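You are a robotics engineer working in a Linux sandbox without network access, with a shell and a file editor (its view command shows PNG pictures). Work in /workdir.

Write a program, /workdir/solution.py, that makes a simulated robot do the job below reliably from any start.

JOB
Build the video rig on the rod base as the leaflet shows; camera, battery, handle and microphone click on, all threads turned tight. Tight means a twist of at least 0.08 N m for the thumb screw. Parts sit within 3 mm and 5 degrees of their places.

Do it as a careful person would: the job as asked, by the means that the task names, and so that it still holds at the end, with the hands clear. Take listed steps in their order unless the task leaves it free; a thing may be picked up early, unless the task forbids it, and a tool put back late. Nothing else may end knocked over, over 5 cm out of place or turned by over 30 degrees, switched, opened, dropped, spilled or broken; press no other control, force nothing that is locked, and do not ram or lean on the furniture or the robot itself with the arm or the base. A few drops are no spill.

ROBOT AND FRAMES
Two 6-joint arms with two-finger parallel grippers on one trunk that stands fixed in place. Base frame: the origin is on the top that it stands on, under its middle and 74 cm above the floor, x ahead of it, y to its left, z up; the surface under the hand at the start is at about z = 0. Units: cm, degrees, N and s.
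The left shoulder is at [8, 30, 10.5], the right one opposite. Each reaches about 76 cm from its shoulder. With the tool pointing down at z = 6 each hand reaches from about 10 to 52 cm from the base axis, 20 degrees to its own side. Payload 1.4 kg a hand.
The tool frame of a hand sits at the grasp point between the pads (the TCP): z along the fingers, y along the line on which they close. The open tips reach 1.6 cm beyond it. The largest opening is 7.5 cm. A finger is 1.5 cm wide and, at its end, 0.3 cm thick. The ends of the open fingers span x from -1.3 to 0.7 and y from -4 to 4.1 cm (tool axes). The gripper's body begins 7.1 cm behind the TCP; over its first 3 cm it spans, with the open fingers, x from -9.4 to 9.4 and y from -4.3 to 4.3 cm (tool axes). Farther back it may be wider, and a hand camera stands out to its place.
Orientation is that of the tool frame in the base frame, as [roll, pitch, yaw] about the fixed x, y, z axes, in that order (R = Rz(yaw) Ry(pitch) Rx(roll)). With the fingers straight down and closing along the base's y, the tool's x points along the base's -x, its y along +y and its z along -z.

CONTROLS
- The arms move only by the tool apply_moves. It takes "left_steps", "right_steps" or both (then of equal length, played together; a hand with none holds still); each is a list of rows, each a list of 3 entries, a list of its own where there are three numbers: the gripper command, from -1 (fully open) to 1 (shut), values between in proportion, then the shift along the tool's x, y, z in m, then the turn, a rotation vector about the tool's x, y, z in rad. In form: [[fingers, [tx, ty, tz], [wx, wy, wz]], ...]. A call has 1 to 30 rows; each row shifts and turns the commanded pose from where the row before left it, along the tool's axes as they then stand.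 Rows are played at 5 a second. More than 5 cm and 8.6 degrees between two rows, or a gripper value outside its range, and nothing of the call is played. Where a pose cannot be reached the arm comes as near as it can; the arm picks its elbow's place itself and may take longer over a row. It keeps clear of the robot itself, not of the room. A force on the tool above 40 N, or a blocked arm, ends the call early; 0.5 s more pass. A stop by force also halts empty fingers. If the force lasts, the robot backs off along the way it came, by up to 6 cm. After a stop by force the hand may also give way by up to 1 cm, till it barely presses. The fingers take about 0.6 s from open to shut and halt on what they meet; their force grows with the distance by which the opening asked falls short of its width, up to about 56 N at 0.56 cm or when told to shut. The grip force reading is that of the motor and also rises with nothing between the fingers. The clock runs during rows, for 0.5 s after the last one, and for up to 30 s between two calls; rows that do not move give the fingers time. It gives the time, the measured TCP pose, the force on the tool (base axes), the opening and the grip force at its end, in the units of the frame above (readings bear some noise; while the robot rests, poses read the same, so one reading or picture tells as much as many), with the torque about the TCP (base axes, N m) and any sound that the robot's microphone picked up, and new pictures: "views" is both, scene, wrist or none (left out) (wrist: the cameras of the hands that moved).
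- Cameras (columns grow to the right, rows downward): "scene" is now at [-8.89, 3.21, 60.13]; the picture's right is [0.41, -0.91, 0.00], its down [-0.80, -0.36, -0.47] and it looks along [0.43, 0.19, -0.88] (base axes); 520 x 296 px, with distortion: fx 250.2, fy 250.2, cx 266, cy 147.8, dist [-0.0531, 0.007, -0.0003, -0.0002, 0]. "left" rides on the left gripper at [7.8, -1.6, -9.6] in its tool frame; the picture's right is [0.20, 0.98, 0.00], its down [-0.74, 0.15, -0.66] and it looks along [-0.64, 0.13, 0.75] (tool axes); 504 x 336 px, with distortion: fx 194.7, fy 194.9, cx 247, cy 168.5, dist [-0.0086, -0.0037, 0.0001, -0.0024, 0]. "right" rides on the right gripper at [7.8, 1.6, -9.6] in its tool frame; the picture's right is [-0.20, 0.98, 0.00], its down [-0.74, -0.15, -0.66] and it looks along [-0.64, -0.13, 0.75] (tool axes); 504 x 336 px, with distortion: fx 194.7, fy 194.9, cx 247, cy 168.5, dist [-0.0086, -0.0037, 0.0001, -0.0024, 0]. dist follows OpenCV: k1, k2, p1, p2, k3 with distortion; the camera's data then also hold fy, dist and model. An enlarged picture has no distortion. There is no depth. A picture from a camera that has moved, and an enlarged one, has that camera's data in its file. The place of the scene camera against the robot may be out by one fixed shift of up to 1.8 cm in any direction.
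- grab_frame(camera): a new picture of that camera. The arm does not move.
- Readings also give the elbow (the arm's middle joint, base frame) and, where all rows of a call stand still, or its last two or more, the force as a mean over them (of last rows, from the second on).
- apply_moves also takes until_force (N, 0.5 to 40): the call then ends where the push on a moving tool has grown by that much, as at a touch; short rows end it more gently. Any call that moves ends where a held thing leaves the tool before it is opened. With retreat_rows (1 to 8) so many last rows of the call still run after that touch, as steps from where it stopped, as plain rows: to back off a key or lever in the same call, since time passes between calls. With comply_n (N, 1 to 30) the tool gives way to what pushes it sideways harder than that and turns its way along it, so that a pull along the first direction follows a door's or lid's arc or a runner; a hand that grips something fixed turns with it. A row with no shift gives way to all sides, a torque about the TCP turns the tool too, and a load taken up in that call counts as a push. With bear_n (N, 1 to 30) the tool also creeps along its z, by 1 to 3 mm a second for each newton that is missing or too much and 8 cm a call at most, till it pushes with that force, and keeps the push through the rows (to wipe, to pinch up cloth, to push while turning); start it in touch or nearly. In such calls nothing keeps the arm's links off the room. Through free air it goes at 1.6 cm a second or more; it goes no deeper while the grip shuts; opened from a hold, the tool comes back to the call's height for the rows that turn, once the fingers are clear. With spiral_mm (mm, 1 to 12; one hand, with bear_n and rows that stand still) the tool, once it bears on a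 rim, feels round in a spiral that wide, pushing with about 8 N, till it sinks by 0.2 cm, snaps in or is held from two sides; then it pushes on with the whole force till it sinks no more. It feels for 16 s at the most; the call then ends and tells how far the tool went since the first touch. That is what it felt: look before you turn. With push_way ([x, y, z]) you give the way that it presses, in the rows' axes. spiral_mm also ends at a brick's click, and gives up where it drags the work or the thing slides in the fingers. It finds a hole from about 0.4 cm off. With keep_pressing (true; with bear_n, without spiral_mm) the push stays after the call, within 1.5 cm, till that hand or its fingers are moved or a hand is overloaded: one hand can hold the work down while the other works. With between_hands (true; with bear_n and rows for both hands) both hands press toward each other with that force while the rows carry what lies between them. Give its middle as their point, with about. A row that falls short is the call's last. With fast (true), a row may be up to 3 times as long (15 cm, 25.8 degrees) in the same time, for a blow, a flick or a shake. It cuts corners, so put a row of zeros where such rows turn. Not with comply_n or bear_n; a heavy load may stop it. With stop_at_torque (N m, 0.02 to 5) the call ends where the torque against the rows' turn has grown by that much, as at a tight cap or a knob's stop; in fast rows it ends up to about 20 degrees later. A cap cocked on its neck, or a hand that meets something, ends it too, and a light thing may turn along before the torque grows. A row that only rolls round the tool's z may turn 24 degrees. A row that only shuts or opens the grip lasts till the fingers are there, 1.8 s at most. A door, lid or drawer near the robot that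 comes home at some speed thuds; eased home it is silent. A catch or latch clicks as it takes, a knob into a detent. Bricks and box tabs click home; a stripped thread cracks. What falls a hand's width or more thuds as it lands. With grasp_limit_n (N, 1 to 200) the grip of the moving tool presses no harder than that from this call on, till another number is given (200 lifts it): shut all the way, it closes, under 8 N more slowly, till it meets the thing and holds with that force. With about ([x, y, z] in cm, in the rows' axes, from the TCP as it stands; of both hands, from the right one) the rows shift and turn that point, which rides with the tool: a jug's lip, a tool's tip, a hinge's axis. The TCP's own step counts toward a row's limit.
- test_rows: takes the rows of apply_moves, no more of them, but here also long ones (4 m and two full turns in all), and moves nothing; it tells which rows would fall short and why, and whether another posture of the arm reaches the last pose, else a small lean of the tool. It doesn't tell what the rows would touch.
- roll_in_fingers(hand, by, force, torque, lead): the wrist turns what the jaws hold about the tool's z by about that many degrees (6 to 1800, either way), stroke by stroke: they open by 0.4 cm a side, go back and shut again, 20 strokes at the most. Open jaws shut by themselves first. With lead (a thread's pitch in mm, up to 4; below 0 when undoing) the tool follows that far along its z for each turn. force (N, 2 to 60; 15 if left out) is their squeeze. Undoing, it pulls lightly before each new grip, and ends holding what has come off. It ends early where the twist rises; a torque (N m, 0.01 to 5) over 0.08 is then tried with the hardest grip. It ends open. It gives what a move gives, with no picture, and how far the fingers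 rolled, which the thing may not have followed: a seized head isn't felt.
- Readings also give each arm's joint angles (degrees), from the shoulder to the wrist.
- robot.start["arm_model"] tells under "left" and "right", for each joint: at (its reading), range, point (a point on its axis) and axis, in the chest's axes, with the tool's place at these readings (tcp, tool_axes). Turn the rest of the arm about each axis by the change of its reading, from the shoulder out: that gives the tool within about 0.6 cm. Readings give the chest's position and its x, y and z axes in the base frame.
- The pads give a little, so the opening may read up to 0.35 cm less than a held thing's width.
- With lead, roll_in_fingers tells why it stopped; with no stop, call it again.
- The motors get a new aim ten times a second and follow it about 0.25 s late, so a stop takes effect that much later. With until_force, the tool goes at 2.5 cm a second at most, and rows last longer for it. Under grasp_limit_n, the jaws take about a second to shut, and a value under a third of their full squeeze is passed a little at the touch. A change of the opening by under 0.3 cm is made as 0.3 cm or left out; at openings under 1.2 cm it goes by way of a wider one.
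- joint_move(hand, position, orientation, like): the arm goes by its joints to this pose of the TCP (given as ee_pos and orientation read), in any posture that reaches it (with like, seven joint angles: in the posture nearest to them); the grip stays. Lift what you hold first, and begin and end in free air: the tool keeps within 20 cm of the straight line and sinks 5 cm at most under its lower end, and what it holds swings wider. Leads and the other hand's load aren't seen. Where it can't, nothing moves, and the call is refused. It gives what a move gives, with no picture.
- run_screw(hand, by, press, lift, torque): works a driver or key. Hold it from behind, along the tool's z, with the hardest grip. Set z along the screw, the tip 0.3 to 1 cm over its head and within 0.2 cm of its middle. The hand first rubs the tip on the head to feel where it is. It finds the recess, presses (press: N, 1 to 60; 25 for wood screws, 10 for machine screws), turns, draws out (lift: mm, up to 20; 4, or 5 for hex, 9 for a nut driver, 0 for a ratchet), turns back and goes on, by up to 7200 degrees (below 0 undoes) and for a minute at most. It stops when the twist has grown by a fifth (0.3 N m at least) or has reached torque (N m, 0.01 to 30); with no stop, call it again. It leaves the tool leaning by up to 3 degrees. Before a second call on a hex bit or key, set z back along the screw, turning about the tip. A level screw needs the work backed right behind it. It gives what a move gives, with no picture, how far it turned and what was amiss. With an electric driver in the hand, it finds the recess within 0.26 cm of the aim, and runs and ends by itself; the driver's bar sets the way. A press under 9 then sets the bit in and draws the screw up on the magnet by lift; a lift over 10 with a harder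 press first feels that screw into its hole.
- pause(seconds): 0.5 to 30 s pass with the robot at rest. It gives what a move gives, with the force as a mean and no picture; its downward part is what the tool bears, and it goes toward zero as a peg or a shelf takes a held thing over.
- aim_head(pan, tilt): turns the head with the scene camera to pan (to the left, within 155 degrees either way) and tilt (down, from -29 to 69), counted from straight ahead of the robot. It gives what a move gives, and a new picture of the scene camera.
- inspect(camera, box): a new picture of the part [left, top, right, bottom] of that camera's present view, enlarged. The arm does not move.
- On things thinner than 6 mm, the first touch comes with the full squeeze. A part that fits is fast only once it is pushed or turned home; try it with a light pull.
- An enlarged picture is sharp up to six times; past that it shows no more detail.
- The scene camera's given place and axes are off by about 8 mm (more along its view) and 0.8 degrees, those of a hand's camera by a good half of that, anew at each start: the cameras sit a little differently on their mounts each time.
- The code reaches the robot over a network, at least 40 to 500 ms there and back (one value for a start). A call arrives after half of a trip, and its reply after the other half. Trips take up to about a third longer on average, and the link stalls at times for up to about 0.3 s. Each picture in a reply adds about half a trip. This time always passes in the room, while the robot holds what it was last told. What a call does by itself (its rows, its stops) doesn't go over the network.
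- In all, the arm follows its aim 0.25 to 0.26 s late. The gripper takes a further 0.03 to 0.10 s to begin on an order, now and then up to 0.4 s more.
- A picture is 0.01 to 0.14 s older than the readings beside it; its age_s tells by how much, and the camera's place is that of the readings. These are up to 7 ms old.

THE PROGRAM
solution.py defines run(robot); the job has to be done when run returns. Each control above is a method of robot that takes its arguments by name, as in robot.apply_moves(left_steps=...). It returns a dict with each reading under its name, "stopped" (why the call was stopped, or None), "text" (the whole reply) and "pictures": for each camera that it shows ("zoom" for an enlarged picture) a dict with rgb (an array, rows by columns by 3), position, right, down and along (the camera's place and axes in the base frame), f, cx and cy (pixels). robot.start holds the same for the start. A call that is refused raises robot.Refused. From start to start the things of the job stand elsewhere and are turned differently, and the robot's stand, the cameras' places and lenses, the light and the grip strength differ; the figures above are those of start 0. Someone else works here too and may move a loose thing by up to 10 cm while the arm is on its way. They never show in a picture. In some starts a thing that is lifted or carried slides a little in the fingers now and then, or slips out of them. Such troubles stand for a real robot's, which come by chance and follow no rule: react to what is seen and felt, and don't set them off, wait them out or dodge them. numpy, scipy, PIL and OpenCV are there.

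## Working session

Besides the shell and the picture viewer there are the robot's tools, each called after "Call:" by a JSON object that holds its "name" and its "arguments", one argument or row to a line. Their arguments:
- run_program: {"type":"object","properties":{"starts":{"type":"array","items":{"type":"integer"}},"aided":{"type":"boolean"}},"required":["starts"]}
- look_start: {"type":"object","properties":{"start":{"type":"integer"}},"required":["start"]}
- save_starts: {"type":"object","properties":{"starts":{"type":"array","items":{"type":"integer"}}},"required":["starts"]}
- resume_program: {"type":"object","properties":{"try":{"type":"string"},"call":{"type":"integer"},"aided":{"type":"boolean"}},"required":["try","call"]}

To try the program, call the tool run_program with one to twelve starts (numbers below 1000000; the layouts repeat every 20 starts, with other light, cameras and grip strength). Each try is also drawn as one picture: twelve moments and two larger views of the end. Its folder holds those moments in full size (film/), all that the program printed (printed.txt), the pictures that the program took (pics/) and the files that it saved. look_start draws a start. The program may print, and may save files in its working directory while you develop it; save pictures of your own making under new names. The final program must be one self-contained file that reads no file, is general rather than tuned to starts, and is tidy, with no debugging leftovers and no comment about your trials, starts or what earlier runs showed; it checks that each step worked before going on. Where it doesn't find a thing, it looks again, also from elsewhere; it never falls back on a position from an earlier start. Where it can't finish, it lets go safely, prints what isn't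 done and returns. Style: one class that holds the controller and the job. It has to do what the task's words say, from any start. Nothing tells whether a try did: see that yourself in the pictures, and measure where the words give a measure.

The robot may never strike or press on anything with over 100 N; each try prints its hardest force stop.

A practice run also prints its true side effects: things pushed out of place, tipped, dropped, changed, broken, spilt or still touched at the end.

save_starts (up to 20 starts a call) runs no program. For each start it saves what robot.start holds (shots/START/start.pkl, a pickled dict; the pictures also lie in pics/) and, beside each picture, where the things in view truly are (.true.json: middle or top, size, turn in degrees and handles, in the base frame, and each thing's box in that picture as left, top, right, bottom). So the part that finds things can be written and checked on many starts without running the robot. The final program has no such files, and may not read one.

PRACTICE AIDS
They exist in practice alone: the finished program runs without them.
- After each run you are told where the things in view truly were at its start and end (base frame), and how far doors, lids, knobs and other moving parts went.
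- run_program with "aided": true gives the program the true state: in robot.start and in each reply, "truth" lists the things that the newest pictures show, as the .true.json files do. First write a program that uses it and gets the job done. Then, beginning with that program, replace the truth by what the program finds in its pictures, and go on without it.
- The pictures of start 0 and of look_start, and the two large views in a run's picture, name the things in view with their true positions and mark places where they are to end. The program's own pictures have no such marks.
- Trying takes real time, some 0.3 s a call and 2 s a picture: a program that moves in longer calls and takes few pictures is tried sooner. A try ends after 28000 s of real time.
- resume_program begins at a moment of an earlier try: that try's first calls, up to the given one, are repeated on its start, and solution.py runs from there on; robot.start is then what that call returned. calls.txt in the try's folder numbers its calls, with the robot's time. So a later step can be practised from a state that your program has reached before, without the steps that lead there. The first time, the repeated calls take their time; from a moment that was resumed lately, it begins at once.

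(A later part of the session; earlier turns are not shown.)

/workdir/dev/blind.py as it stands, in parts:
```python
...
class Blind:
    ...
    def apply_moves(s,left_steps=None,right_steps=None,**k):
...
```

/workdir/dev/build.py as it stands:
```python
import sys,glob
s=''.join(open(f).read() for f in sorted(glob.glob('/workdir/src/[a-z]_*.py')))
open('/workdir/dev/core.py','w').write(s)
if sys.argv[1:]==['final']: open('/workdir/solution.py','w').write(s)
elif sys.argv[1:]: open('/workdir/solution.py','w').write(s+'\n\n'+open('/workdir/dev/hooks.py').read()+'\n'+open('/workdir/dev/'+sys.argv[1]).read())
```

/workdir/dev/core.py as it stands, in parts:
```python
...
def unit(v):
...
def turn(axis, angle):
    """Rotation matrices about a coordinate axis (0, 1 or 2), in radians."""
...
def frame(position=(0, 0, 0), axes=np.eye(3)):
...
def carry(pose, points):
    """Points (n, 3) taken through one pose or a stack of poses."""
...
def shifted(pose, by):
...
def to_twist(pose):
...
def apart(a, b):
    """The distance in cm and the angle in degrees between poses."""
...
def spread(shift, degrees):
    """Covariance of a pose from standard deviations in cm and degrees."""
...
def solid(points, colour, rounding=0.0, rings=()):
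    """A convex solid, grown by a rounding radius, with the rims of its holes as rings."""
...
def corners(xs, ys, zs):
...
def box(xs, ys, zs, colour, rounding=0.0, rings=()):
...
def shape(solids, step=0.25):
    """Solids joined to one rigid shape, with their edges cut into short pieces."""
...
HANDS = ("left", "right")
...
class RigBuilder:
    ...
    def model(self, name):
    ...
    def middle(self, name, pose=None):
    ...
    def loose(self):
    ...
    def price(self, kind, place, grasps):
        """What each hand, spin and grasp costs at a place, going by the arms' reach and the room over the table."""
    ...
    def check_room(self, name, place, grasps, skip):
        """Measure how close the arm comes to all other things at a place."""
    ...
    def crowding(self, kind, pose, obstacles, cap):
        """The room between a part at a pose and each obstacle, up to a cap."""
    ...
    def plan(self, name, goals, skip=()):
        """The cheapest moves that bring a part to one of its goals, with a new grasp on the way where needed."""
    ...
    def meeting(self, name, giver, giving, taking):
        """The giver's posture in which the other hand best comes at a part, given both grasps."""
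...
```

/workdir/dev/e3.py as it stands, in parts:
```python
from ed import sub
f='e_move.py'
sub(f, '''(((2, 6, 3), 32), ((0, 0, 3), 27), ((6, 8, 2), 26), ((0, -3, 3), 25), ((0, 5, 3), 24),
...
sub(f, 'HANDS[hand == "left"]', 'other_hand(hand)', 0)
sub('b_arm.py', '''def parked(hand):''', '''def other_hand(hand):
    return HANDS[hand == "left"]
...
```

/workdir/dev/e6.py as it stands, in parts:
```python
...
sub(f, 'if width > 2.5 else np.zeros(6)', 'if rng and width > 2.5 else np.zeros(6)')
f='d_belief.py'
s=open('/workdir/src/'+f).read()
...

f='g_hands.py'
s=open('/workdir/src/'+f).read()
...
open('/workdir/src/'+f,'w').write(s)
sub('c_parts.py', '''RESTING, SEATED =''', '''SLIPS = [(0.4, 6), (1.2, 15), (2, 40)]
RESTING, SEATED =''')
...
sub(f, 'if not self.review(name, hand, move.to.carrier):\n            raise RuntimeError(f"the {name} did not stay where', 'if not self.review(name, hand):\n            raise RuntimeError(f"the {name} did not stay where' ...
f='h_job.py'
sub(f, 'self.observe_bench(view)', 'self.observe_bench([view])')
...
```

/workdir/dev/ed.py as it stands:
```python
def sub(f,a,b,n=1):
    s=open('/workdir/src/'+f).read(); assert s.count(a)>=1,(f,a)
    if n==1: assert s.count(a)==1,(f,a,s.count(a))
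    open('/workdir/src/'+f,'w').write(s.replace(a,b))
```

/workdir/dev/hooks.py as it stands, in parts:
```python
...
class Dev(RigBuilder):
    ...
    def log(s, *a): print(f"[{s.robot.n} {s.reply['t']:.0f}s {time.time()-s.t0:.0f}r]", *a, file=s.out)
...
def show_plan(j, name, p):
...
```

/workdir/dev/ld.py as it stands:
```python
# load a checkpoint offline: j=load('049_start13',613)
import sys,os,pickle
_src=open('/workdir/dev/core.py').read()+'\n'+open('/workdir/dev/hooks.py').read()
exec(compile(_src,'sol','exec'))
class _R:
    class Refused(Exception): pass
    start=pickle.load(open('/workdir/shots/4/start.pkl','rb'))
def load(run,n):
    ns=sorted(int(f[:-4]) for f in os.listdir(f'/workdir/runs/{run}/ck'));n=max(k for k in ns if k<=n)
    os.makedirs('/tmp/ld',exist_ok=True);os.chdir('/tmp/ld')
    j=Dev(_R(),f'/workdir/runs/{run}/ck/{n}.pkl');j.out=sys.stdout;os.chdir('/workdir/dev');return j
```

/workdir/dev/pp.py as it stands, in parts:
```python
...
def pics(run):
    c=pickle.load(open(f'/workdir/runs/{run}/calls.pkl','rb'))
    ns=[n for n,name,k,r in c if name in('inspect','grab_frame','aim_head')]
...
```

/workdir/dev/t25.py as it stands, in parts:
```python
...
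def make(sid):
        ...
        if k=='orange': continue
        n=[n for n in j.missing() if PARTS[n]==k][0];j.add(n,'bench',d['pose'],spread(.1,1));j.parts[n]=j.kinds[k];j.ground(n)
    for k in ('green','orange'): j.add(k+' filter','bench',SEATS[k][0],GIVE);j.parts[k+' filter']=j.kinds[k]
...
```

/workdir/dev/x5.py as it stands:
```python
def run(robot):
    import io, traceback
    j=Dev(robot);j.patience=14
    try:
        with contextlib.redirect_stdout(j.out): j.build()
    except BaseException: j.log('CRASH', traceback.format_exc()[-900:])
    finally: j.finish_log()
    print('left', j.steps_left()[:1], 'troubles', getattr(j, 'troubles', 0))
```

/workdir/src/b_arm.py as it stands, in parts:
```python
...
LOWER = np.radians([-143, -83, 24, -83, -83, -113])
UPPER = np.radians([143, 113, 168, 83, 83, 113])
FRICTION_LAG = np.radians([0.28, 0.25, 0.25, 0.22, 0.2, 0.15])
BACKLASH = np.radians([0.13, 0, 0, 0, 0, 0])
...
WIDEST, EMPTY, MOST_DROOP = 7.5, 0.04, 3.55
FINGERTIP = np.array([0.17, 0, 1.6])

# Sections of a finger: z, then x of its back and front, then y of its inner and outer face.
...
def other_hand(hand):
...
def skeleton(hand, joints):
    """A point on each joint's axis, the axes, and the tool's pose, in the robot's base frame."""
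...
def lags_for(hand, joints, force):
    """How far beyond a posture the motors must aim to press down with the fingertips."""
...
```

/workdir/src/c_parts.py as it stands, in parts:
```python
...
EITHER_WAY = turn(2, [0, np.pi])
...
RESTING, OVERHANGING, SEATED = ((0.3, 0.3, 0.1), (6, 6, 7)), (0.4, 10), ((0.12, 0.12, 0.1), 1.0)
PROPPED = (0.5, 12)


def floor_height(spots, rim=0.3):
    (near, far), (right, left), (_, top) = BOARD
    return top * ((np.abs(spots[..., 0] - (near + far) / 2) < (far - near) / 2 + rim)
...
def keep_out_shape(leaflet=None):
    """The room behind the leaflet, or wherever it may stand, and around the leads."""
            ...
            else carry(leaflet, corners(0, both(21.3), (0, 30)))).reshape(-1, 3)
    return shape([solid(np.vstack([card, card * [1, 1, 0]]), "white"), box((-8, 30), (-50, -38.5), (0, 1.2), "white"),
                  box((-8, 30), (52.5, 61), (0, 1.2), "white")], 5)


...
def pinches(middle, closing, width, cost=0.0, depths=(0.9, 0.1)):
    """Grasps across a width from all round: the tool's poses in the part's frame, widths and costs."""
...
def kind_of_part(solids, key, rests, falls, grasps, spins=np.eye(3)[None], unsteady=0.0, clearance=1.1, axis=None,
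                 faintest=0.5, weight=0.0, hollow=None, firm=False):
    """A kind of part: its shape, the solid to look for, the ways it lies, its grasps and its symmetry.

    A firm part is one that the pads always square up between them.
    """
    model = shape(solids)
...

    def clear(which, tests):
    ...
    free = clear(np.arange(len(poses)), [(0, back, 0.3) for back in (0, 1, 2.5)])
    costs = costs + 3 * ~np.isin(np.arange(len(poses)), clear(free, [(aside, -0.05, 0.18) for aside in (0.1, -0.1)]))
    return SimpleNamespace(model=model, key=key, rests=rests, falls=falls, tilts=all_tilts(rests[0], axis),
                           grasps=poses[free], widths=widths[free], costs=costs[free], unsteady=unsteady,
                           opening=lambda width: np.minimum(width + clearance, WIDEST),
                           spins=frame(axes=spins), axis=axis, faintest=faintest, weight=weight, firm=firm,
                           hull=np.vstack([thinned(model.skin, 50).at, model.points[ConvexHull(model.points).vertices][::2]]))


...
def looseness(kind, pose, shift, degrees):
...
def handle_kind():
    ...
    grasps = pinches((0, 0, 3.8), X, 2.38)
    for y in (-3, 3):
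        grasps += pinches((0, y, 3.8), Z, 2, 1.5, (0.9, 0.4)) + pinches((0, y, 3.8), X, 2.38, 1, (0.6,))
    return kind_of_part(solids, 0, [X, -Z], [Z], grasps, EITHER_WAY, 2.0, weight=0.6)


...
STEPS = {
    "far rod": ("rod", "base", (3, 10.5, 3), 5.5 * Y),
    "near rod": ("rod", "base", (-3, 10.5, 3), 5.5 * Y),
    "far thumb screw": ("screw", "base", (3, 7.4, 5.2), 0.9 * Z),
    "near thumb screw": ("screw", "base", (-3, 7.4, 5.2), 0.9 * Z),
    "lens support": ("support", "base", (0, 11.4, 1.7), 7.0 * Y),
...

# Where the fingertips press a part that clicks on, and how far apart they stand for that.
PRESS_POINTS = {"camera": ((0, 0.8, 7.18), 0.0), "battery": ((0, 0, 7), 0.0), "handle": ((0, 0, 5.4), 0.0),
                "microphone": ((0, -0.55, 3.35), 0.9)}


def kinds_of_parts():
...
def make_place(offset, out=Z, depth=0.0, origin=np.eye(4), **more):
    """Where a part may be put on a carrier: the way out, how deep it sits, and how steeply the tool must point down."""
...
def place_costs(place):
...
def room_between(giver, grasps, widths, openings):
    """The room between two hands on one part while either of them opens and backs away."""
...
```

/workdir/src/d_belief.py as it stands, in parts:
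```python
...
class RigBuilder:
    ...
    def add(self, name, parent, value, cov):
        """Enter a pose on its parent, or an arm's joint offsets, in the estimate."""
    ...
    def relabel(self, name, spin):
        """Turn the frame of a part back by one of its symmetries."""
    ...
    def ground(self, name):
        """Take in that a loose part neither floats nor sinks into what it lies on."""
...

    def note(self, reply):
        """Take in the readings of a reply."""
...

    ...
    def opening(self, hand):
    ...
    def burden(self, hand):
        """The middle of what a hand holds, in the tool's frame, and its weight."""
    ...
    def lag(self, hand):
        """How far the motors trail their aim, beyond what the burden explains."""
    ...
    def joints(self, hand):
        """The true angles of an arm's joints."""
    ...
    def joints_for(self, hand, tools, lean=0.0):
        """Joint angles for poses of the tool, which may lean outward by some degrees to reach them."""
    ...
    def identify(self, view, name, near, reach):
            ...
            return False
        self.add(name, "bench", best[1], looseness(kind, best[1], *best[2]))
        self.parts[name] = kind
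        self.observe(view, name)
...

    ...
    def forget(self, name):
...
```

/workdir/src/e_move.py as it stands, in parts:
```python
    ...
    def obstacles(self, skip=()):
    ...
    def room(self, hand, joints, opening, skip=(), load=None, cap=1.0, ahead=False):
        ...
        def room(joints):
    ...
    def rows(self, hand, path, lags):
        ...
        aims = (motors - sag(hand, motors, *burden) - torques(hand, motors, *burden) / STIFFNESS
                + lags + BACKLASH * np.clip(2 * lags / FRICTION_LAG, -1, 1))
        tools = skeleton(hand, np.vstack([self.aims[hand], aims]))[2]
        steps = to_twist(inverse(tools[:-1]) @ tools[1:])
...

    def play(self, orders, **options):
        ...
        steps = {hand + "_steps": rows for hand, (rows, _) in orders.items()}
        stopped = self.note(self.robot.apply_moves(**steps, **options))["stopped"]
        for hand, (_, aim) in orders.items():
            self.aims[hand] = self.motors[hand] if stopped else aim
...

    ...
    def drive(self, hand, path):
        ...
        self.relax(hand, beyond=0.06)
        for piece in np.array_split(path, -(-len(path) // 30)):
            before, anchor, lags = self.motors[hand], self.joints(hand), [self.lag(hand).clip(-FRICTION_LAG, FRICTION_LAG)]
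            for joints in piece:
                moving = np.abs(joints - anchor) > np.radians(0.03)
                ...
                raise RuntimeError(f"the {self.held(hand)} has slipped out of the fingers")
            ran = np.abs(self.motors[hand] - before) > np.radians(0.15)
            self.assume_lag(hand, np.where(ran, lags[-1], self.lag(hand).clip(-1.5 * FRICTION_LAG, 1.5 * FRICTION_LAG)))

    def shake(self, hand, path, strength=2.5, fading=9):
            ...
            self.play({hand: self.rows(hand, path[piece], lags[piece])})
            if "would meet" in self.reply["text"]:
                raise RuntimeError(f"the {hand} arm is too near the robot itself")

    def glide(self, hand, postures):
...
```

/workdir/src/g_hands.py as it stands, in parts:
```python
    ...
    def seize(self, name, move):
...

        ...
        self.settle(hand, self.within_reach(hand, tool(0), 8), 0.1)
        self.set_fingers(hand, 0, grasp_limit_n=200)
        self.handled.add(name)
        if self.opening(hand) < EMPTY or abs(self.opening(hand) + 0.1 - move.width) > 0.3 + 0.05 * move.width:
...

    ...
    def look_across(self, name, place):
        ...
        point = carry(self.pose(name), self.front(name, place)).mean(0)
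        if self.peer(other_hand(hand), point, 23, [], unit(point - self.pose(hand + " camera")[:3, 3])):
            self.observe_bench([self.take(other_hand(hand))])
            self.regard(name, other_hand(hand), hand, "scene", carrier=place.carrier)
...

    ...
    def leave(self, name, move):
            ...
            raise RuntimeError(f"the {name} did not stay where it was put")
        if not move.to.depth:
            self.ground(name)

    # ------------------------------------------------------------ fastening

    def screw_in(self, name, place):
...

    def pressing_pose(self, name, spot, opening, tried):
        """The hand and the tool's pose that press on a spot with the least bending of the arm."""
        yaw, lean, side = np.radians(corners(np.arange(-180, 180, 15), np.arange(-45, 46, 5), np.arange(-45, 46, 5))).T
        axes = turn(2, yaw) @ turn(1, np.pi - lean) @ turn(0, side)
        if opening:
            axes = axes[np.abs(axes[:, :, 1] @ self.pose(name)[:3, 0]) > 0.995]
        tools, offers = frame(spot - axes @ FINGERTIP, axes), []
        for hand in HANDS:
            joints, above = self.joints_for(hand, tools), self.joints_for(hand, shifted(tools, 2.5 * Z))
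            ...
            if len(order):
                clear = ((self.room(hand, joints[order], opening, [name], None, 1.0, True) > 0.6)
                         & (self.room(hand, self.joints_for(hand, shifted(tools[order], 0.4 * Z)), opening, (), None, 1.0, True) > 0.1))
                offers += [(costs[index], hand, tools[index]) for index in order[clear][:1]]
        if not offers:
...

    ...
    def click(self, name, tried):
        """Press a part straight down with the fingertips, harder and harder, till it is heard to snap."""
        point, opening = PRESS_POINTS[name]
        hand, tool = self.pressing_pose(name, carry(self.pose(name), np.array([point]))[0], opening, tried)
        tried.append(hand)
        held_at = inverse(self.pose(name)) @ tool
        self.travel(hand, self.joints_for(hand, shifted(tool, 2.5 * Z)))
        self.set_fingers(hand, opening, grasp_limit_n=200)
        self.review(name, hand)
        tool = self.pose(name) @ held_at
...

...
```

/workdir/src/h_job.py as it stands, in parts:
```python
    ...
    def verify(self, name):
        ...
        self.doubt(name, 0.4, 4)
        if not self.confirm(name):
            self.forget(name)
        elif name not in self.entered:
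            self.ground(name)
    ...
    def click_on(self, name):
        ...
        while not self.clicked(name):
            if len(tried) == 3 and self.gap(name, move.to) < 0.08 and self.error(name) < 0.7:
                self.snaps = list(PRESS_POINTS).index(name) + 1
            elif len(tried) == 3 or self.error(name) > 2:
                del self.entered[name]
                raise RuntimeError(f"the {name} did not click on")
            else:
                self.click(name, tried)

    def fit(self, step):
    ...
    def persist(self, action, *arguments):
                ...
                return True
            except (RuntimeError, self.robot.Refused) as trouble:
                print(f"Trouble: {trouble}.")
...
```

```bash
cd /workdir/dev; python3 - <<'EOF'
from ed import sub
# grasps that pass close by the part itself
sub('c_parts.py','''    costs = costs + 3 * ~np.isin(np.arange(len(poses)), clear(free, [(aside, -0.05, 0.18) for aside in (0.1, -0.1)]))
''','''    for cost, tests in ((3, corners((0.1, -0.1), -0.05, 0.18)), (1.5, corners((0.35, -0.35), (1, 2, 3), clearance))):
        costs = costs + cost * ~np.isin(np.arange(len(poses)), clear(free, tests))
''')
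# leads
sub('c_parts.py','''    return shape([solid(np.vstack([card, card * [1, 1, 0]]), "white"), box((-8, 30), (-50, -38.5), (0, 1.2), "white"),
                  box((-8, 30), (52.5, 61), (0, 1.2), "white")], 5)
''','''    leads = [box(xs, ys, (0, height), "white") for ys in ((-50, -38.5), (52.5, 61))
             for xs, height in (((-8, 30), 0.3), ((-8, -2), 1.3))]
    return shape([solid(np.vstack([card, card * [1, 1, 0]]), "white")] + leads, 5)
''')
# handle
sub('c_parts.py','''                 faintest=0.5, weight=0.0, hollow=None, firm=False):
    """A kind of part: its shape, the solid to look for, the ways it lies, its grasps and its symmetry.

    A firm part is one that the pads always square up between them.
    """''','''                 faintest=0.5, weight=0.0, hollow=None, firm=False, twins=np.eye(3)[None]):
    """A kind of part: its shape, the solid to look for, the ways it lies, its grasps and its symmetry.

    A firm part is one that the pads always square up between them. Twins are turns that look alike but are not.
    """''')
sub('c_parts.py','''                           spins=frame(axes=spins), axis=axis, faintest''','''                           spins=frame(axes=spins), twins=frame(axes=twins), axis=axis, faintest''')
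sub('c_parts.py','''    return kind_of_part(solids, 0, [X, -Z], [Z], grasps, EITHER_WAY, 2.0, weight=0.6)''','''    return kind_of_part(solids, 0, [-X, -Z], [Z], grasps, unsteady=2.0, weight=0.6, twins=EITHER_WAY)''')
sub('c_parts.py','''PROPPED = (0.5, 12)
''','''PROPPED = (0.5, 12)

# A part whose front does not show is taken to stand as on the rig, or to lie on the side that faces the robot there.
AS_LAID_OUT = np.outer(Y, Y) + 3 * np.outer(Z, X)
''')
sub('d_belief.py','''        self.add(name, "bench", best[1], looseness(kind, best[1], *best[2]))
''','''        expected = self.values[name][:3, :3] if name in self.handled else AS_LAID_OUT
        pose = max(best[1] @ kind.twins, key=lambda twin: np.sum(twin[:3, :3] * expected))
        self.add(name, "bench", pose, looseness(kind, pose, *best[2]))
''')
sub('h_job.py','''            if len(tried) == 3 and self.gap(name, move.to) < 0.08 and self.error(name) < 0.7:
                self.snaps = list(PRESS_POINTS).index(name) + 1
            elif len(tried) == 3 or self.error(name) > 2:
                del self.entered[name]
                raise RuntimeError(f"the {name} did not click on")
            else:
                self.click(name, tried)
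''','''            if len(tried) == 3 or self.error(name) > 2:
                del self.entered[name]
                raise RuntimeError(f"the {name} did not click on")
            self.click(name, tried)
''')
# pressing
sub('c_parts.py','''# Where the fingertips press a part that clicks on, and how far apart they stand for that.
PRESS_POINTS = {"camera": ((0, 0.8, 7.18), 0.0), "battery": ((0, 0, 7), 0.0), "handle": ((0, 0, 5.4), 0.0),
                "microphone": ((0, -0.55, 3.35), 0.9)}
''','''# Where the fingertips press a part that clicks on.
PRESS_POINTS = {"camera": (0, 0.8, 7.18), "battery": (0, 0, 7), "handle": (0, 0, 5.4), "microphone": (0, -0.45, 3.45)}
''')
sub('b_arm.py','''FINGERTIP = np.array([0.17, 0, 1.6])
''','''FINGERTIP, TIP_CORNER = np.array([0.17, 0, 1.6]), np.array([0.38, 0.18, 0])
''')
sub('g_hands.py','''    def pressing_pose(self, name, spot, opening, tried):
        """The hand and the tool's pose that press on a spot with the least bending of the arm."""''','''    def pressing_pose(self, name, spot, tried):
        """The hand and the tool's pose that set the lowest corner of the fingertips on a spot and bend the arm least."""''')
sub('g_hands.py','''        if opening:
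            axes = axes[np.abs(axes[:, :, 1] @ self.pose(name)[:3, 0]) > 0.995]
        tools, offers = frame(spot - axes @ FINGERTIP, axes), []
''','''        tips = FINGERTIP - TIP_CORNER * np.clip(4 * axes[:, 2], -1, 1)
        tools, offers = frame(spot - np.einsum("nij,nj->ni", axes, tips), axes), []
''')
sub('g_hands.py','''                clear = ((self.room(hand, joints[order], opening, [name], None, 1.0, True) > 0.6)
                         & (self.room(hand, self.joints_for(hand, shifted(tools[order], 0.4 * Z)), opening, (), None, 1.0, True) > 0.1))
''','''                clear = ((self.room(hand, joints[order], 0.0, [name], None, 1.0, True) > 0.6)
                         & (self.room(hand, self.joints_for(hand, shifted(tools[order], 0.3 * Z)), 0.0, (), None, 1.0, True) > 0.12))
''')
sub('g_hands.py','''        point, opening = PRESS_POINTS[name]
        hand, tool = self.pressing_pose(name, carry(self.pose(name), np.array([point]))[0], opening, tried)
''','''        hand, tool = self.pressing_pose(name, carry(self.pose(name), np.array([PRESS_POINTS[name]]))[0], tried)
''')
sub('g_hands.py','''        self.set_fingers(hand, opening, grasp_limit_n=200)
        self.review(name, hand)''','''        self.set_fingers(hand, 0, grasp_limit_n=200)
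        self.review(name, hand)''')
sub('g_hands.py','''        if self.peer(other_hand(hand), point, 23, [], unit(point - self.pose(hand + " camera")[:3, 3])):
''','''        along = unit(point - self.pose(hand + " camera")[:3, 3])
        if any(self.peer(other_hand(hand), point, reach, [], along) for reach in (23, 28, 33)):
''')
# moving
sub('e_move.py','''                + lags + BACKLASH * np.clip(2 * lags / FRICTION_LAG, -1, 1))
''','''                + lags + BACKLASH * np.clip(2 * lags / FRICTION_LAG, -1, 1)).clip(LOWER - RESERVE, UPPER + RESERVE)
''')
sub('b_arm.py','''FRICTION_LAG = ''','''RESERVE = np.radians(4.4)
FRICTION_LAG = ''')
sub('e_move.py','''        stopped = self.note(self.robot.apply_moves(**steps, **options))["stopped"]
''','''        reply = self.note(self.robot.apply_moves(**steps, **options))
        stopped = reply["stopped"] or "out of reach" in reply["text"] and "a row fell short"
''')
sub('e_move.py','''            if "would meet" in self.reply["text"]:
                raise RuntimeError(f"the {hand} arm is too near the robot itself")
''','')
sub('e_move.py','''        for piece in np.array_split(path, -(-len(path) // 30)):
            before, anchor, lags = self.motors[hand], self.joints(hand), [self.lag(hand).clip(-FRICTION_LAG, FRICTION_LAG)]
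''','''        for piece in np.array_split(path, -(-len(path) // 29)):
            before, anchor, lags = self.motors[hand], self.joints(hand), [self.lag(hand).clip(-FRICTION_LAG, FRICTION_LAG)]
            piece = np.vstack([(anchor + piece[0]) / 2, piece])
''')
sub('e_move.py','''            ran = np.abs(self.motors[hand] - before) > np.radians(0.15)
            self.assume_lag(hand, np.where(ran, lags[-1], self.lag(hand).clip(-1.5 * FRICTION_LAG, 1.5 * FRICTION_LAG)))
''','''            off = apart(*skeleton(hand, np.array([piece[-1], self.joints(hand)]))[2])[0]
            if off > 0.7 and np.linalg.norm(self.reply[hand + "_contact_force"]) > 10 + self.burden(hand)[1]:
                raise RuntimeError(f"the {hand} hand has met something")
            ran = np.abs(self.motors[hand] - before) > np.radians(0.15)
            self.assume_lag(hand, np.where(ran, lags[-1], self.lag(hand).clip(-1.5 * FRICTION_LAG, 1.5 * FRICTION_LAG)))
            if off > 4:
                raise RuntimeError(f"the {hand} arm did not follow")
''')
# steadiness
sub('d_belief.py','''    def note(self, reply):''','''    def lies_steadily(self, name):
        """Whether a loose part, as estimated, lies on one of its sides or else on an edge or another thing."""
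        kind, pose = self.parts[name], self.pose(name)
        downs = (kind.twins[:, None] @ kind.spins)[..., :3, :3] @ -pose[2, :3]
        return (np.max(downs @ np.transpose(kind.rests + kind.falls)) > 0.985 or np.ptp(floor_height(carry(pose, kind.hull))) > 0
                or self.crowding(kind, pose, self.obstacles([name]), 1).min() < 0.4)

    def note(self, reply):''')
sub('g_hands.py','''        if not move.to.depth:
            self.ground(name)
''','''        if not move.to.depth:
            self.ground(name)
            if not self.lies_steadily(name):
                raise RuntimeError(f"the {name} has toppled")
''')
sub('h_job.py','''        if not self.confirm(name):
            self.forget(name)
''','''        if not self.confirm(name) or name not in self.entered and not self.lies_steadily(name):
            self.forget(name)
''')
sub('h_job.py','''            except (RuntimeError, self.robot.Refused) as trouble:''','''            except (RuntimeError, self.robot.Refused) as trouble:''')
EOF
python3 build.py x5.py; cat > t40.py <<'EOF'
from ld import *
for k,v in kinds_of_parts().items(): print(k,len(v.grasps),np.percentile(v.costs,[0,10,25,50]),(v.costs<1).sum())
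for st in (1,3,12,15,7,14):
    run=f'049_start{st}'; out=f'{st}'
    for name in PRESS_POINTS:
        lines=[l for l in open(f'/workdir/runs/{run}/log.txt') if 'LEFT '+name in l and 'PUT' not in l]
        lines=[l for l in lines if np.linalg.norm(np.array(l.split('LEFT '+name+' [')[1].split(']')[0].split()[:2],float))<7]
        n=int(lines[0][1:].split()[0]); j=load(run,n)
        try:
            hand,tool=j.pressing_pose(name,carry(j.pose(name),np.array([PRESS_POINTS[name]]))[0],[])
            q=j.joints_for(hand,tool)
            out+=f' | {name[:3]} {hand[0]} {np.degrees(np.arccos(-tool[2,2])):.0f} lag {np.degrees(np.abs(lags_for(hand,q,30)).max()):.0f} x{tool[:3,0]}'
        except RuntimeError as e: out+=f' {e}'
    print(out)
j=load('049_start13',932); print(to_twist(j.pose('handle')), j.pose('handle')[2,:3])
j.keep_out=keep_out_shape(pickle.load(open('leaf.pkl','rb')).get(13,frame((25.5,6,0.7),turn(1,np.radians(30.2)))))
if j.pose('handle')[2,0]<0: j.relabel('handle',frame(axes=EITHER_WAY[1]))
j.plan('handle',[j.goal('handle')])
EOF
python3 t40.py
```

```text
rod 286 [0.5 0.5 0.8 1.4] 86
screw 230 [0.5  0.5  0.5  1.62] 96
support 334 [0.35 0.35 0.35 0.95] 192
camera 804 [0.05 1.95 2.65 3.95] 40
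hood 244 [0.05 0.05 2.05 3.3 ] 30
green 98 [0.3 0.3 0.3 0.3] 50
orange 98 [0.3 0.3 0.3 0.3] 50
battery 738 [0.05 0.05 0.05 0.45] 734
handle 554 [0.05 0.05 0.45 1.3 ] 192
microphone 2038 [0.45 0.75 1.4  2.1 ] 212
1 | cam l 7 lag 7 x[-0.    1.   -0.09] | bat l 7 lag 8 x[-0.96 -0.26 -0.09] | han l 18 lag 7 x[-0.84  0.48 -0.26] | mic l 29 lag 13 x[-0.97  0.   -0.26]
3 | cam l 11 lag 10 x[ 0.7   0.7  -0.09] | bat r 7 lag 6 x[-0.7   0.7  -0.09] | han r 18 lag 7 x[-0.84 -0.48 -0.26] | mic r 29 lag 13 x[-0.97  0.   -0.26]
12 | cam r 11 lag 9 x[ 0.5  -0.86 -0.09] | bat r 7 lag 8 x[ 0.5  -0.86 -0.09] | han l 18 lag 8 x[-0.93  0.25 -0.26] | mic l 32 lag 12 x[-0.24  0.91 -0.34]
15 | cam l 11 lag 9 x[ 0.26  0.96 -0.09] | bat r 5 lag 7 x[-0.86 -0.5  -0.09] | han r 18 lag 8 x[-0.   -0.97 -0.26] | mic r 29 lag 12 x[-0.93 -0.25 -0.26]
7 | cam r 5 lag 6 x[-0.96 -0.26 -0.09] | bat r 5 lag 5 x[-0.96  0.26 -0.09] | han r 16 lag 6 x[-0.48 -0.84 -0.26] | mic r 35 lag 14 x[-0.88 -0.23 -0.42]
14 | cam r 5 lag 5 x[-0.26 -0.96 -0.09] | bat r 5 lag 5 x[-0.26  0.96 -0.09] | han r 16 lag 6 x[-0.97  0.   -0.26] | mic r 36 lag 14 x[-0.81  0.47 -0.34]
[  6.78 -33.72   2.2    1.46   1.28  -1.29] [-0.98 -0.06 -0.17]
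[932 2130s 6r] PLAN handle 1.7s 15>rH l90:5.1
```

```bash
cd /workdir/dev; python3 - <<'EOF'
s=open('t25.py').read()
s=s.replace("j.add(n,'bench',d['pose'],spread(.1,1))","j.add(n,'bench',max(d['pose']@j.kinds[k].twins,key=lambda t:np.sum(t[:3,:3]*AS_LAID_OUT)),spread(.1,1))")
open('t25.py','w').write(s)
EOF
cat > t44.py <<'EOF'
# handle plans and steadiness from the first checkpoint of real runs
from ld import *
import glob,io
runs=sorted(glob.glob('/workdir/runs/049_start*'))+sorted(glob.glob('/workdir/runs/047_start*')); seen=set()
for run in runs:
    run=run.split('/')[-1]; st=int(run.split('start')[1])
    if st in seen or st%2!=int(sys.argv[1]): continue
    seen.add(st)
    L=open(f'/workdir/runs/{run}/log.txt').read().split('\n')
    n0=[int(l[1:].split()[0]) for l in L if 'CHECKPOINT STEP far rod' in l][0]; j=load(run,n0)
    bad=[n for n in j.loose() if not j.lies_steadily(n)]
    ns=[int(l[1:].split()[0]) for l in L if 'PLAN handle' in l]; old=[l.split('s ')[-1] for l in L if 'PLAN handle' in l][:1]
    if ns:
        j=load(run,ns[0]-1) if 0 else load(run,ns[0]); j.out=io.StringIO()
        if j.parents.get('handle')=='bench':
            p=j.pose('handle')
            if np.sum(p[:3,:3]*AS_LAID_OUT)<0: j.relabel('handle',frame(axes=EITHER_WAY[1]))
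            new=show_plan(j,'handle',j.plan('handle',[j.goal('handle')]))
        else: new='?'
    else: new=''
    print(st,'unsteady',[(n,) for n in bad],'old',old,'new',new,flush=True)
EOF
(python3 t44.py 0 > /tmp/a0.txt 2>&1 &) ; python3 t44.py 1 > /tmp/a1.txt 2>&1; sleep 20; cat /tmp/a0.txt /tmp/a1.txt
```

```text
10 unsteady [] old [] new 
12 unsteady [] old ['8>r90:3.2'] new 22>rH l37:4.8
14 unsteady [] old ['14>rT15 l90:13.9'] new 37>rH l90:14.3
16 unsteady [] old ['15>r90:3.0'] new 30>rH l22:4.4
18 unsteady [] old [] new 
0 unsteady [] old ['44>rH l44:3.3'] new 44>rH l44:3.3
2 unsteady [] old ['29>r90:2.9'] new 44>lH r45:3.1
4 unsteady [] old ['7>rH l44:4.8'] new 22>rH l37:4.8
6 unsteady [] old ['44>rH l44:3.3'] new 44>rH l44:3.3
8 unsteady [] old ['29>r30:0.6'] new 29>r30:0.6
1 unsteady [] old ['37>r37:0.5'] new 37>r37:0.5
13 unsteady [('microphone',)] old ['FAIL'] new FAIL
15 unsteady [] old ['29>r90:3.2'] new 6>rH l90:5.4
17 unsteady [] old ['29>r90:3.8'] new 45>rH l44:3.8
19 unsteady [('microphone',)] old ['7>r90:3.0'] new 30>rH l22:4.1
3 unsteady [] old ['44>rH l44:3.2'] new 44>rH l44:3.2
7 unsteady [] old ['1>r90:4.4'] new 7>rT7 rH l44:5.7
11 unsteady [] old ['14>r90:3.0'] new 29>rH l30:4.7
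5 unsteady [] old ['37>r38:0.4'] new 37>r38:0.4
9 unsteady [] old ['44>rH l44:3.3'] new 44>rH l44:3.3
```

```bash
cd /workdir/dev; cat > t42.py <<'EOF'
from ld import *
import glob
for run in sorted(glob.glob('/workdir/runs/049_start*')):
    run=run.split('/')[-1]
    L=open(f'/workdir/runs/{run}/log.txt').read().split('\n')
    n0=[int(l[1:].split()[0]) for l in L if 'CHECKPOINT STEP far rod' in l][0]; j=load(run,n0)
    tr=pickle.load(open(f'/workdir/runs/{run}/calls.pkl','rb'))
    t=[x for c in tr[:60] for x in (c[3].get('truth') or []) if 'micro' in x['name']][0]
    print(run,-j.pose('microphone')[2,:3],t['tilt'], [ (n[:3],round(float(np.degrees(np.arccos(np.max((j.parts[n].twins[:, None] @ j.parts[n].spins)[..., :3, :3] @ -j.pose(n)[2, :3] @ np.transpose(j.parts[n].rests + j.parts[n].falls)).clip(-1,1)))))) for n in j.loose() if 'filter' not in n and 'screw' not in n and 'rod' not in n])
j=load('049_start14',9999)
L=open(f'/workdir/runs/049_start14/log.txt').read().split('\n'); n=[int(l[1:].split()[0]) for l in L if 'PLAN handle' in l][0]; j=load('049_start14',n)
p=j.pose('handle'); print(to_twist(p),j.middle('handle'))
if np.sum(p[:3,:3]*AS_LAID_OUT)<0: j.relabel('handle',frame(axes=EITHER_WAY[1]))
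for m in j.plan('handle',[j.goal('handle')]): print(m.hand,m.grasp[:3,3],m.grasp[:3,2],m.width,j.parts['handle'].costs[m.which], m.to and (m.to.reach[HANDS.index(m.hand),0,m.which],m.to.room[HANDS.index(m.hand),0,m.which]))
EOF
python3 t42.py
```

```text
049_start1 [-0.99 -0.01 -0.11] 82 [('cam', 0), ('hoo', 1), ('bat', 2), ('han', 1), ('len', 0), ('mic', 7)]
049_start10 [-0.86 -0.01 -0.51] 59 [('cam', 1), ('hoo', 0), ('bat', 3), ('han', 0), ('len', 1), ('mic', 1)]
049_start12 [-0.96  0.09 -0.26] 76 [('cam', 5), ('hoo', 0), ('bat', 9), ('han', 2), ('len', 1), ('mic', 16)]
049_start13 [-0.98 -0.05  0.21] 101 [('cam', 0), ('hoo', 1), ('bat', 1), ('han', 10), ('len', 0), ('mic', 13)]
049_start14 [-0.99 -0.02 -0.14] 82 [('cam', 7), ('hoo', 1), ('bat', 2), ('han', 2), ('len', 0), ('mic', 8)]
049_start15 [-0.99 -0.03 -0.13] 82 [('cam', 1), ('hoo', 1), ('bat', 1), ('han', 2), ('len', 0), ('mic', 8)]
049_start16 [-0.99 -0.    0.14] 102 [('cam', 1), ('hoo', 1), ('bat', 1), ('han', 3), ('len', 1), ('mic', 8)]
049_start17 [-0.99 -0.02 -0.13] 82 [('cam', 1), ('hoo', 1), ('bat', 1), ('han', 0), ('len', 0), ('mic', 8)]
049_start18 [-0.99 -0.01 -0.14] 82 [('cam', 0), ('hoo', 1), ('bat', 2), ('han', 2), ('len', 0), ('mic', 8)]
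049_start19 [-0.98  0.02 -0.18] 82 [('cam', 0), ('hoo', 1), ('bat', 0), ('han', 0), ('len', 0), ('mic', 11)]
049_start3 [-0.98  0.05 -0.2 ] 77 [('cam', 0), ('hoo', 1), ('bat', 1), ('han', 2), ('len', 0), ('mic', 12)]
049_start7 [-0.98 -0.01  0.2 ] 102 [('cam', 2), ('hoo', 1), ('bat', 1), ('han', 2), ('len', 0), ('mic', 12)]
[ 12.13 -31.12   2.13  -1.24   1.23   1.21] [ 12.09 -28.76   2.07]
[1135 2993s 6r] PLAN handle 1.6s 37>rH l90:14.3
right [ 0.71 -3.55  3.8 ] [-0.79  0.61  0.  ] 2.0 1.95 None
left [-0.87  3.23  3.8 ] [ 0.97 -0.26  0.  ] 2.0 1.95 (np.float64(0.6670655753007295), np.float64(0.021813864427309593))
```

```bash
cd /workdir/dev; python3 - <<'EOF'
from ed import sub
sub('d_belief.py','''        return (np.max(downs @ np.transpose(kind.rests + kind.falls)) > 0.985 or np.ptp(floor_height(carry(pose, kind.hull))) > 0
                or self.crowding(kind, pose, self.obstacles([name]), 1).min() < 0.4)''','''        return (np.max(downs @ np.transpose(kind.rests + kind.falls)) > (0.95 if kind.axis is None else 0.985)
                or np.ptp(floor_height(carry(pose, kind.hull))) > 0 or self.crowding(kind, pose, self.obstacles([name]), 1).min() < 0.4)''')
EOF
python3 build.py x5.py; cat > t42.py <<'EOF'
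from ld import *
L=open(f'/workdir/runs/049_start14/log.txt').read().split('\n'); n=[int(l[1:].split()[0]) for l in L if 'PLAN handle' in l][0]; j=load('049_start14',n)
kind=j.parts['handle']; goal=j.goal('handle')
G=SimpleNamespace(poses=kind.grasps,widths=kind.widths,costs=kind.costs)
j.price(kind,goal,G); 
for side,h in enumerate(HANDS):
    idx=np.flatnonzero(np.isfinite(goal.reach[side,0]))
    print(h,len(idx))
    tools=goal.pose@kind.grasps[idx]
    if not len(idx): continue
    q=j.joints_for(h,tools)
    r=j.room(h,q,kind.opening(kind.widths[idx]),['handle'],None,2,True); r2=j.room(h,q,kind.opening(kind.widths[idx]),['handle','green filter','orange filter','hood'],None,2,True)
    r3=j.room(h,j.joints_for(h,tools@frame(-4*Z)),kind.opening(kind.widths[idx]),['handle'],None,2,True)
    for i in np.argsort(-np.minimum(r,r3))[:8]: print(kind.grasps[idx[i],:3,3],kind.grasps[idx[i],:3,2],kind.grasps[idx[i],:3,0],f'{r[i]:.2f} {r2[i]:.2f} {r3[i]:.2f}',np.degrees(q[i]).round())
EOF
python3 t42.py
```

```text
left 90
[-0.87  3.23  3.8 ] [ 0.97 -0.26  0.  ] [-0.26 -0.97  0.  ] 0.03 1.65 0.02 [-80.  39. 102. -49. -63. -92.]
[0.45 3.78 3.8 ] [-0.5  -0.87  0.  ] [-0.87  0.5   0.  ] -0.01 1.89 0.67 [-49.  59.  65. -35.  73. -91.]
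[0.2  3.35 3.8 ] [-0.5  -0.87  0.  ] [-0.87  0.5   0.  ] -0.09 1.78 0.47 [-50.  60.  64. -34.  72. -91.]
[-0.71  3.55  3.8 ] [ 0.79 -0.61  0.  ] [ 0.61  0.79 -0.  ] 0.09 0.87 -0.09 [-81.  42.  97. -48. -42.  89.]
[-0.39  3.1   3.8 ] [ 0.97 -0.26  0.  ] [-0.26 -0.97  0.  ] -0.20 1.41 0.29 [-79.  39. 101. -49. -63. -92.]
[-0.32  3.24  3.8 ] [ 0.79 -0.61  0.  ] [ 0.61  0.79 -0.  ] -0.34 0.97 0.06 [-81.  42.  96. -47. -42.  89.]
[0.34 3.83 3.8 ] [-0.38 -0.92  0.  ] [-0.92  0.38  0.  ] -0.03 1.46 -0.37 [-49.  54.  76. -40.  65. -91.]
[0.   3.48 4.17] [ 0.   -0.79 -0.61] [ 0.    0.61 -0.79] -0.40 2.00 2.00 [-61.  42.  52.  38.  24.  19.]
right 0
```

```bash
cd /workdir/dev; cat > t42.py <<'EOF'
from ld import *
L=open(f'/workdir/runs/049_start14/log.txt').read().split('\n'); n=[int(l[1:].split()[0]) for l in L if 'PLAN handle' in l][0]; j=load('049_start14',n)
old=j.parts['handle']; goal=j.goal('handle')
grasps=[]
for y in (-4,-3,-2.2,2.2,3,4): grasps+=pinches((0,y,3.8),Z,2,1.5,(0.9,0.4))
for y in (-4,-3,-1.5,0,1.5,3,4): grasps+=pinches((0,y,3.8),X,2.38,1,(0.9,0.6))
grasps+=pinches((0,0,5.2),Y,2.56,1,(1.4,))+pinches((0,0,1.6),Y,1.82,1,(0.9,))+pinches((0,0,1.6),X,1.52,1,(0.9,))
kind=kind_of_part(old.model.solids,0,[-X],[],grasps)
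G=SimpleNamespace(poses=kind.grasps,widths=kind.widths,costs=kind.costs)
j.price(kind,goal,G); j.parts['handle']=kind; j.check_room('handle',goal,G,[])
for side,h in enumerate(HANDS):
    c=place_costs(goal)[side,0]; print(h,np.isfinite(c).sum())
    for i in np.argsort(c)[:7]:
        if np.isfinite(c[i]): print(kind.grasps[i,:3,3],kind.grasps[i,:3,2],kind.widths[i],f'room {goal.room[side,0,i]:.2f} cost {c[i]:.2f} own {kind.costs[i]:.1f}')
EOF
python3 t42.py
```

```text
left 6
[0.   4.71 4.35] [ 0.   -0.79 -0.61] 2.38 room 0.44 cost 0.35 own 1.4
[0.   4.48 4.17] [ 0.   -0.79 -0.61] 2.38 room 0.14 cost 1.31 own 1.3
[0.2  4.35 3.8 ] [-0.5  -0.87  0.  ] 2.0 room 0.08 cost 2.79 own 1.7
[-0.87  4.23  3.8 ] [ 0.97 -0.26  0.  ] 2.0 room 0.08 cost 2.88 own 1.9
[-0.39  2.3   3.8 ] [ 0.97 -0.26  0.  ] 2.0 room 0.06 cost 3.76 own 6.2
[-0.87  3.23  3.8 ] [ 0.97 -0.26  0.  ] 2.0 room 0.02 cost 9.44 own 1.9
right 1
[-0.54  0.    6.49] [ 0.38  0.   -0.92] 2.56 room 0.50 cost 0.43 own 6.3
```

```bash
cd /workdir/dev; python3 - <<'EOF'
from ed import sub
sub('c_parts.py','''    for y in (-3, 3):
        grasps += pinches((0, y, 3.8), Z, 2, 1.5, (0.9, 0.4)) + pinches((0, y, 3.8), X, 2.38, 1, (0.6,))
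''','''    for y in (-1, 1):
        grasps += pinches((0, 3 * y, 3.8), Z, 2, 1.5, (0.9, 0.4)) + pinches((0, 3 * y, 3.8), X, 2.38, 1, (0.6,))
        grasps += pinches((0, 4 * y, 3.8), X, 2.38, 2.5, (0.9,))
''')
EOF
python3 build.py x5.py; cat > t42.py <<'EOF'
from ld import *
L=open(f'/workdir/runs/049_start14/log.txt').read().split('\n'); n=[int(l[1:].split()[0]) for l in L if 'PLAN handle' in l][0]; j=load('049_start14',n)
if np.sum(j.pose('handle')[:3,:3]*AS_LAID_OUT)<0: j.relabel('handle',frame(axes=EITHER_WAY[1]))
j.plan('handle',[j.goal('handle')])
# camera plans old and new
import glob,io
for run in sorted(glob.glob('/workdir/runs/049_start*')):
    run=run.split('/')[-1]; L=open(f'/workdir/runs/{run}/log.txt').read().split('\n'); out=run
    for name in ('camera','hood','microphone'):
        ls=[l for l in L if 'PLAN '+name in l]
        if not ls: continue
        j=load(run,int(ls[0][1:].split()[0])); j.out=io.StringIO()
        if j.parents[name]!='bench' or STEPS[name][1] not in j.placed and name=='microphone': continue
        out+=f" | {ls[0].split('s ')[-1]} => {show_plan(j,name,j.plan(name,[j.goal(name)]))}"
    print(out,flush=True)
EOF
python3 t42.py; cat fin.py | head -40
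```

```text
[1135 2993s 7r] PLAN handle 2.2s 37>rH l90:14.3
049_start1 | 0>rH l7:3.8 => 15>rH l0:4.1 | 6>lT7 l14:2.1 => 6>lT7 l14:2.1 | 8>rH l60:5.3 => 8>rH l60:5.3
049_start10 | 0>rH l22:4.5 => 0>rH l22:4.5 | 52>lH r52:6.8 => 52>lH r52:6.8
049_start12 | 43>lT46 lH r45:8.3 => 43>lT46 lH r45:8.3 | 37>r37:0.4 => 7>l7:1.3 | 39>rH l33:3.6 => 39>rH l33:3.6
049_start13 | 21>rH l15:3.9 => 15>rH l15:3.9 | 22>l22:0.4 => 22>l22:0.4
049_start14 | 27>rT75 r14:3.4 => 27>rT75 r14:3.4 | 66>rH l52:3.3 => 66>rH l52:3.3 | 7>rH l79:4.6 => 7>rH l79:4.6
049_start15 | 21>rH l15:4.0 => 16>rH l15:4.2 | 21>l22:0.4 => 21>l22:0.4 | 15>rH l64:4.4 => 15>rH l64:4.4
049_start16 | 1>rH l7:3.8 => 45>lH r37:3.9 | 14>l14:1.0 => 14>l14:1.0 | 31>rH l33:4.2 => 31>rH l33:4.2
049_start17 | 34>rH l15:3.8 => 16>rH l15:4.1 | 21>l22:0.4 => 21>l22:0.4 | 44>rH l89:5.2 => 44>rH l89:5.2
049_start18 | 37>r37:0.4 => 29>l29:0.5
049_start19 | 0>rH l0:4.1 => 14>rH l15:4.2 | 14>l14:0.5 => 14>l14:0.5 | 30>rH l33:3.7 => 30>rH l33:3.7
049_start3 | 0>rH l22:4.4 => 0>rH l22:4.4 | 22>l22:0.5 => 22>l22:0.5 | 11>rH l79:4.5 => 11>rH l79:4.5
049_start7 | 2>rH l22:4.5 => 2>rH l22:4.5 | 51>lH r59:3.6 => 51>lH r59:3.6 | 3>rH l79:4.8 => 11>rH l79:4.9
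"true end places relative to the base, from an aided run's last replies"
import pickle,glob,sys,numpy as np,collections
np.set_printoptions(suppress=True,linewidth=190,precision=2)
NOM={'rig rod':(3,10.5,3),'thumb screw':(3,7.4,5.2),'lens support':(0,11.4,3.6),'box camera':(0,4.7,8.1),'matte box hood':(0,16.9,6.8),'green filter slide':(0,14.6,9.3),'orange filter slide':(0,16.4,9.3),'block battery':(0,-6.1,8),'top handle':(0,.8,14.4),'rig microphone':(0,.2,19.1)}
tot=collections.defaultdict(list)
for run in sorted(glob.glob(f'/workdir/runs/{sys.argv[1]}_*')):
    last={}
    for c in pickle.load(open(run+'/calls.pkl','rb')):
        for t in c[3].get('truth') or []:
            if 'centre' in t: last[t['name'],t['centre'][0]>last.get(('rod base',0),{'centre':[0]})['centre'][0] if t['name'] in('rig rod','thumb screw') else 0]=t
    if ('rig microphone',0) not in last or last['rig microphone',0]['centre'][2]<15: continue
    b=last['rod base',0];a=np.radians((b['yaw']+45)%90-45);R=np.array([[np.cos(a),np.sin(a),0],[-np.sin(a),np.cos(a),0],[0,0,1]]);out=f"{run[-2:]} base{b['centre'][:2]} {b['yaw']}"
    for (n,side),t in last.items():
        if n in NOM:
            d=R@(np.array(t['centre'])-[*b['centre'][:2],0])-np.array(NOM[n])*[1 if side else -1,1,1];tot[n].append(d)
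            if np.linalg.norm(d)>.17: out+=f' | {n.split()[-2][:3]}{n.split()[-1][:3]} {d}'
    print(out)
for n,v in tot.items(): print(n,np.mean(v,0),np.std(v,0))
```

```bash
cd /workdir/dev; cat > t42.py <<'EOF'
from ld import *
L=open(f'/workdir/runs/049_start14/log.txt').read().split('\n'); n=[int(l[1:].split()[0]) for l in L if 'PLAN handle' in l][0]; j=load('049_start14',n)
if np.sum(j.pose('handle')[:3,:3]*AS_LAID_OUT)<0: j.relabel('handle',frame(axes=EITHER_WAY[1]))
kind=j.parts['handle']; goal=j.goal('handle'); G=SimpleNamespace(poses=kind.grasps,widths=kind.widths,costs=kind.costs)
j.price(kind,goal,G); j.check_room('handle',goal,G,[]); c=place_costs(goal)[0,0]
start=make_place(j.pose('handle'),Z,2.0,lean=8); j.price(kind,start,G); j.check_room('handle',start,G,[]); s=place_costs(start)[:,0]
print(np.isfinite(s).sum(1))
for i in np.argsort(c)[:3]:
    print(kind.grasps[i,:3,3],kind.grasps[i,:3,2],c[i],kind.costs[i])
    n=0
    for g in np.argsort(s[1]+kind.costs)[:40]:
        if not np.isfinite(s[1,g]): break
        w=kind.widths[[g,i]]; r=room_between('right',(kind.grasps[g],kind.grasps[i]),w,kind.opening(w)); f=kind.grasps[g,:3,2]@kind.grasps[i,:3,2]
        if r>.6 and f<.5 and n<6: n+=1; print('   ',kind.grasps[g,:3,3],kind.grasps[g,:3,2],f'{r:.2f} {f:.2f}',j.meeting('handle','right',kind.grasps[g],kind.grasps[i]) is not None)
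EOF
python3 t42.py
```

```text
[ 0 11]
[0.   4.71 4.35] [ 0.   -0.79 -0.61] 0.35403640052593255 2.95
    [ 0.87 -3.23  3.8 ] [-0.97  0.26  0.  ] 3.58 -0.21 False
    [ 0.83 -3.34  3.8 ] [-0.92  0.38  0.  ] 4.22 -0.30 False
    [ 0.78 -3.45  3.8 ] [-0.87  0.5   0.  ] 4.73 -0.40 False
    [ 0.71 -3.55  3.8 ] [-0.79  0.61  0.  ] 5.16 -0.48 False
    [ 0.64 -3.64  3.8 ] [-0.71  0.71  0.  ] 5.49 -0.56 False
[-0.87  3.23  3.8 ] [ 0.97 -0.26  0.  ] 9.43554650477843 1.95
    [ 0.87 -3.23  3.8 ] [-0.97  0.26  0.  ] 3.47 -1.00 False
    [ 0.83 -3.34  3.8 ] [-0.92  0.38  0.  ] 3.82 -0.99 False
    [ 0.78 -3.45  3.8 ] [-0.87  0.5   0.  ] 4.11 -0.97 False
    [ 0.71 -3.55  3.8 ] [-0.79  0.61  0.  ] 4.34 -0.92 True
    [ 0.64 -3.64  3.8 ] [-0.71  0.71  0.  ] 4.47 -0.87 True
[0.   4.64 4.44] [ 0.   -0.71 -0.71] inf 2.95
    [ 0.87 -3.23  3.8 ] [-0.97  0.26  0.  ] 3.67 -0.18 True
    [ 0.83 -3.34  3.8 ] [-0.92  0.38  0.  ] 4.23 -0.27 True
    [ 0.78 -3.45  3.8 ] [-0.87  0.5   0.  ] 4.71 -0.35 True
    [ 0.71 -3.55  3.8 ] [-0.79  0.61  0.  ] 5.09 -0.43 True
    [ 0.64 -3.64  3.8 ] [-0.71  0.71  0.  ] 5.39 -0.50 True
```

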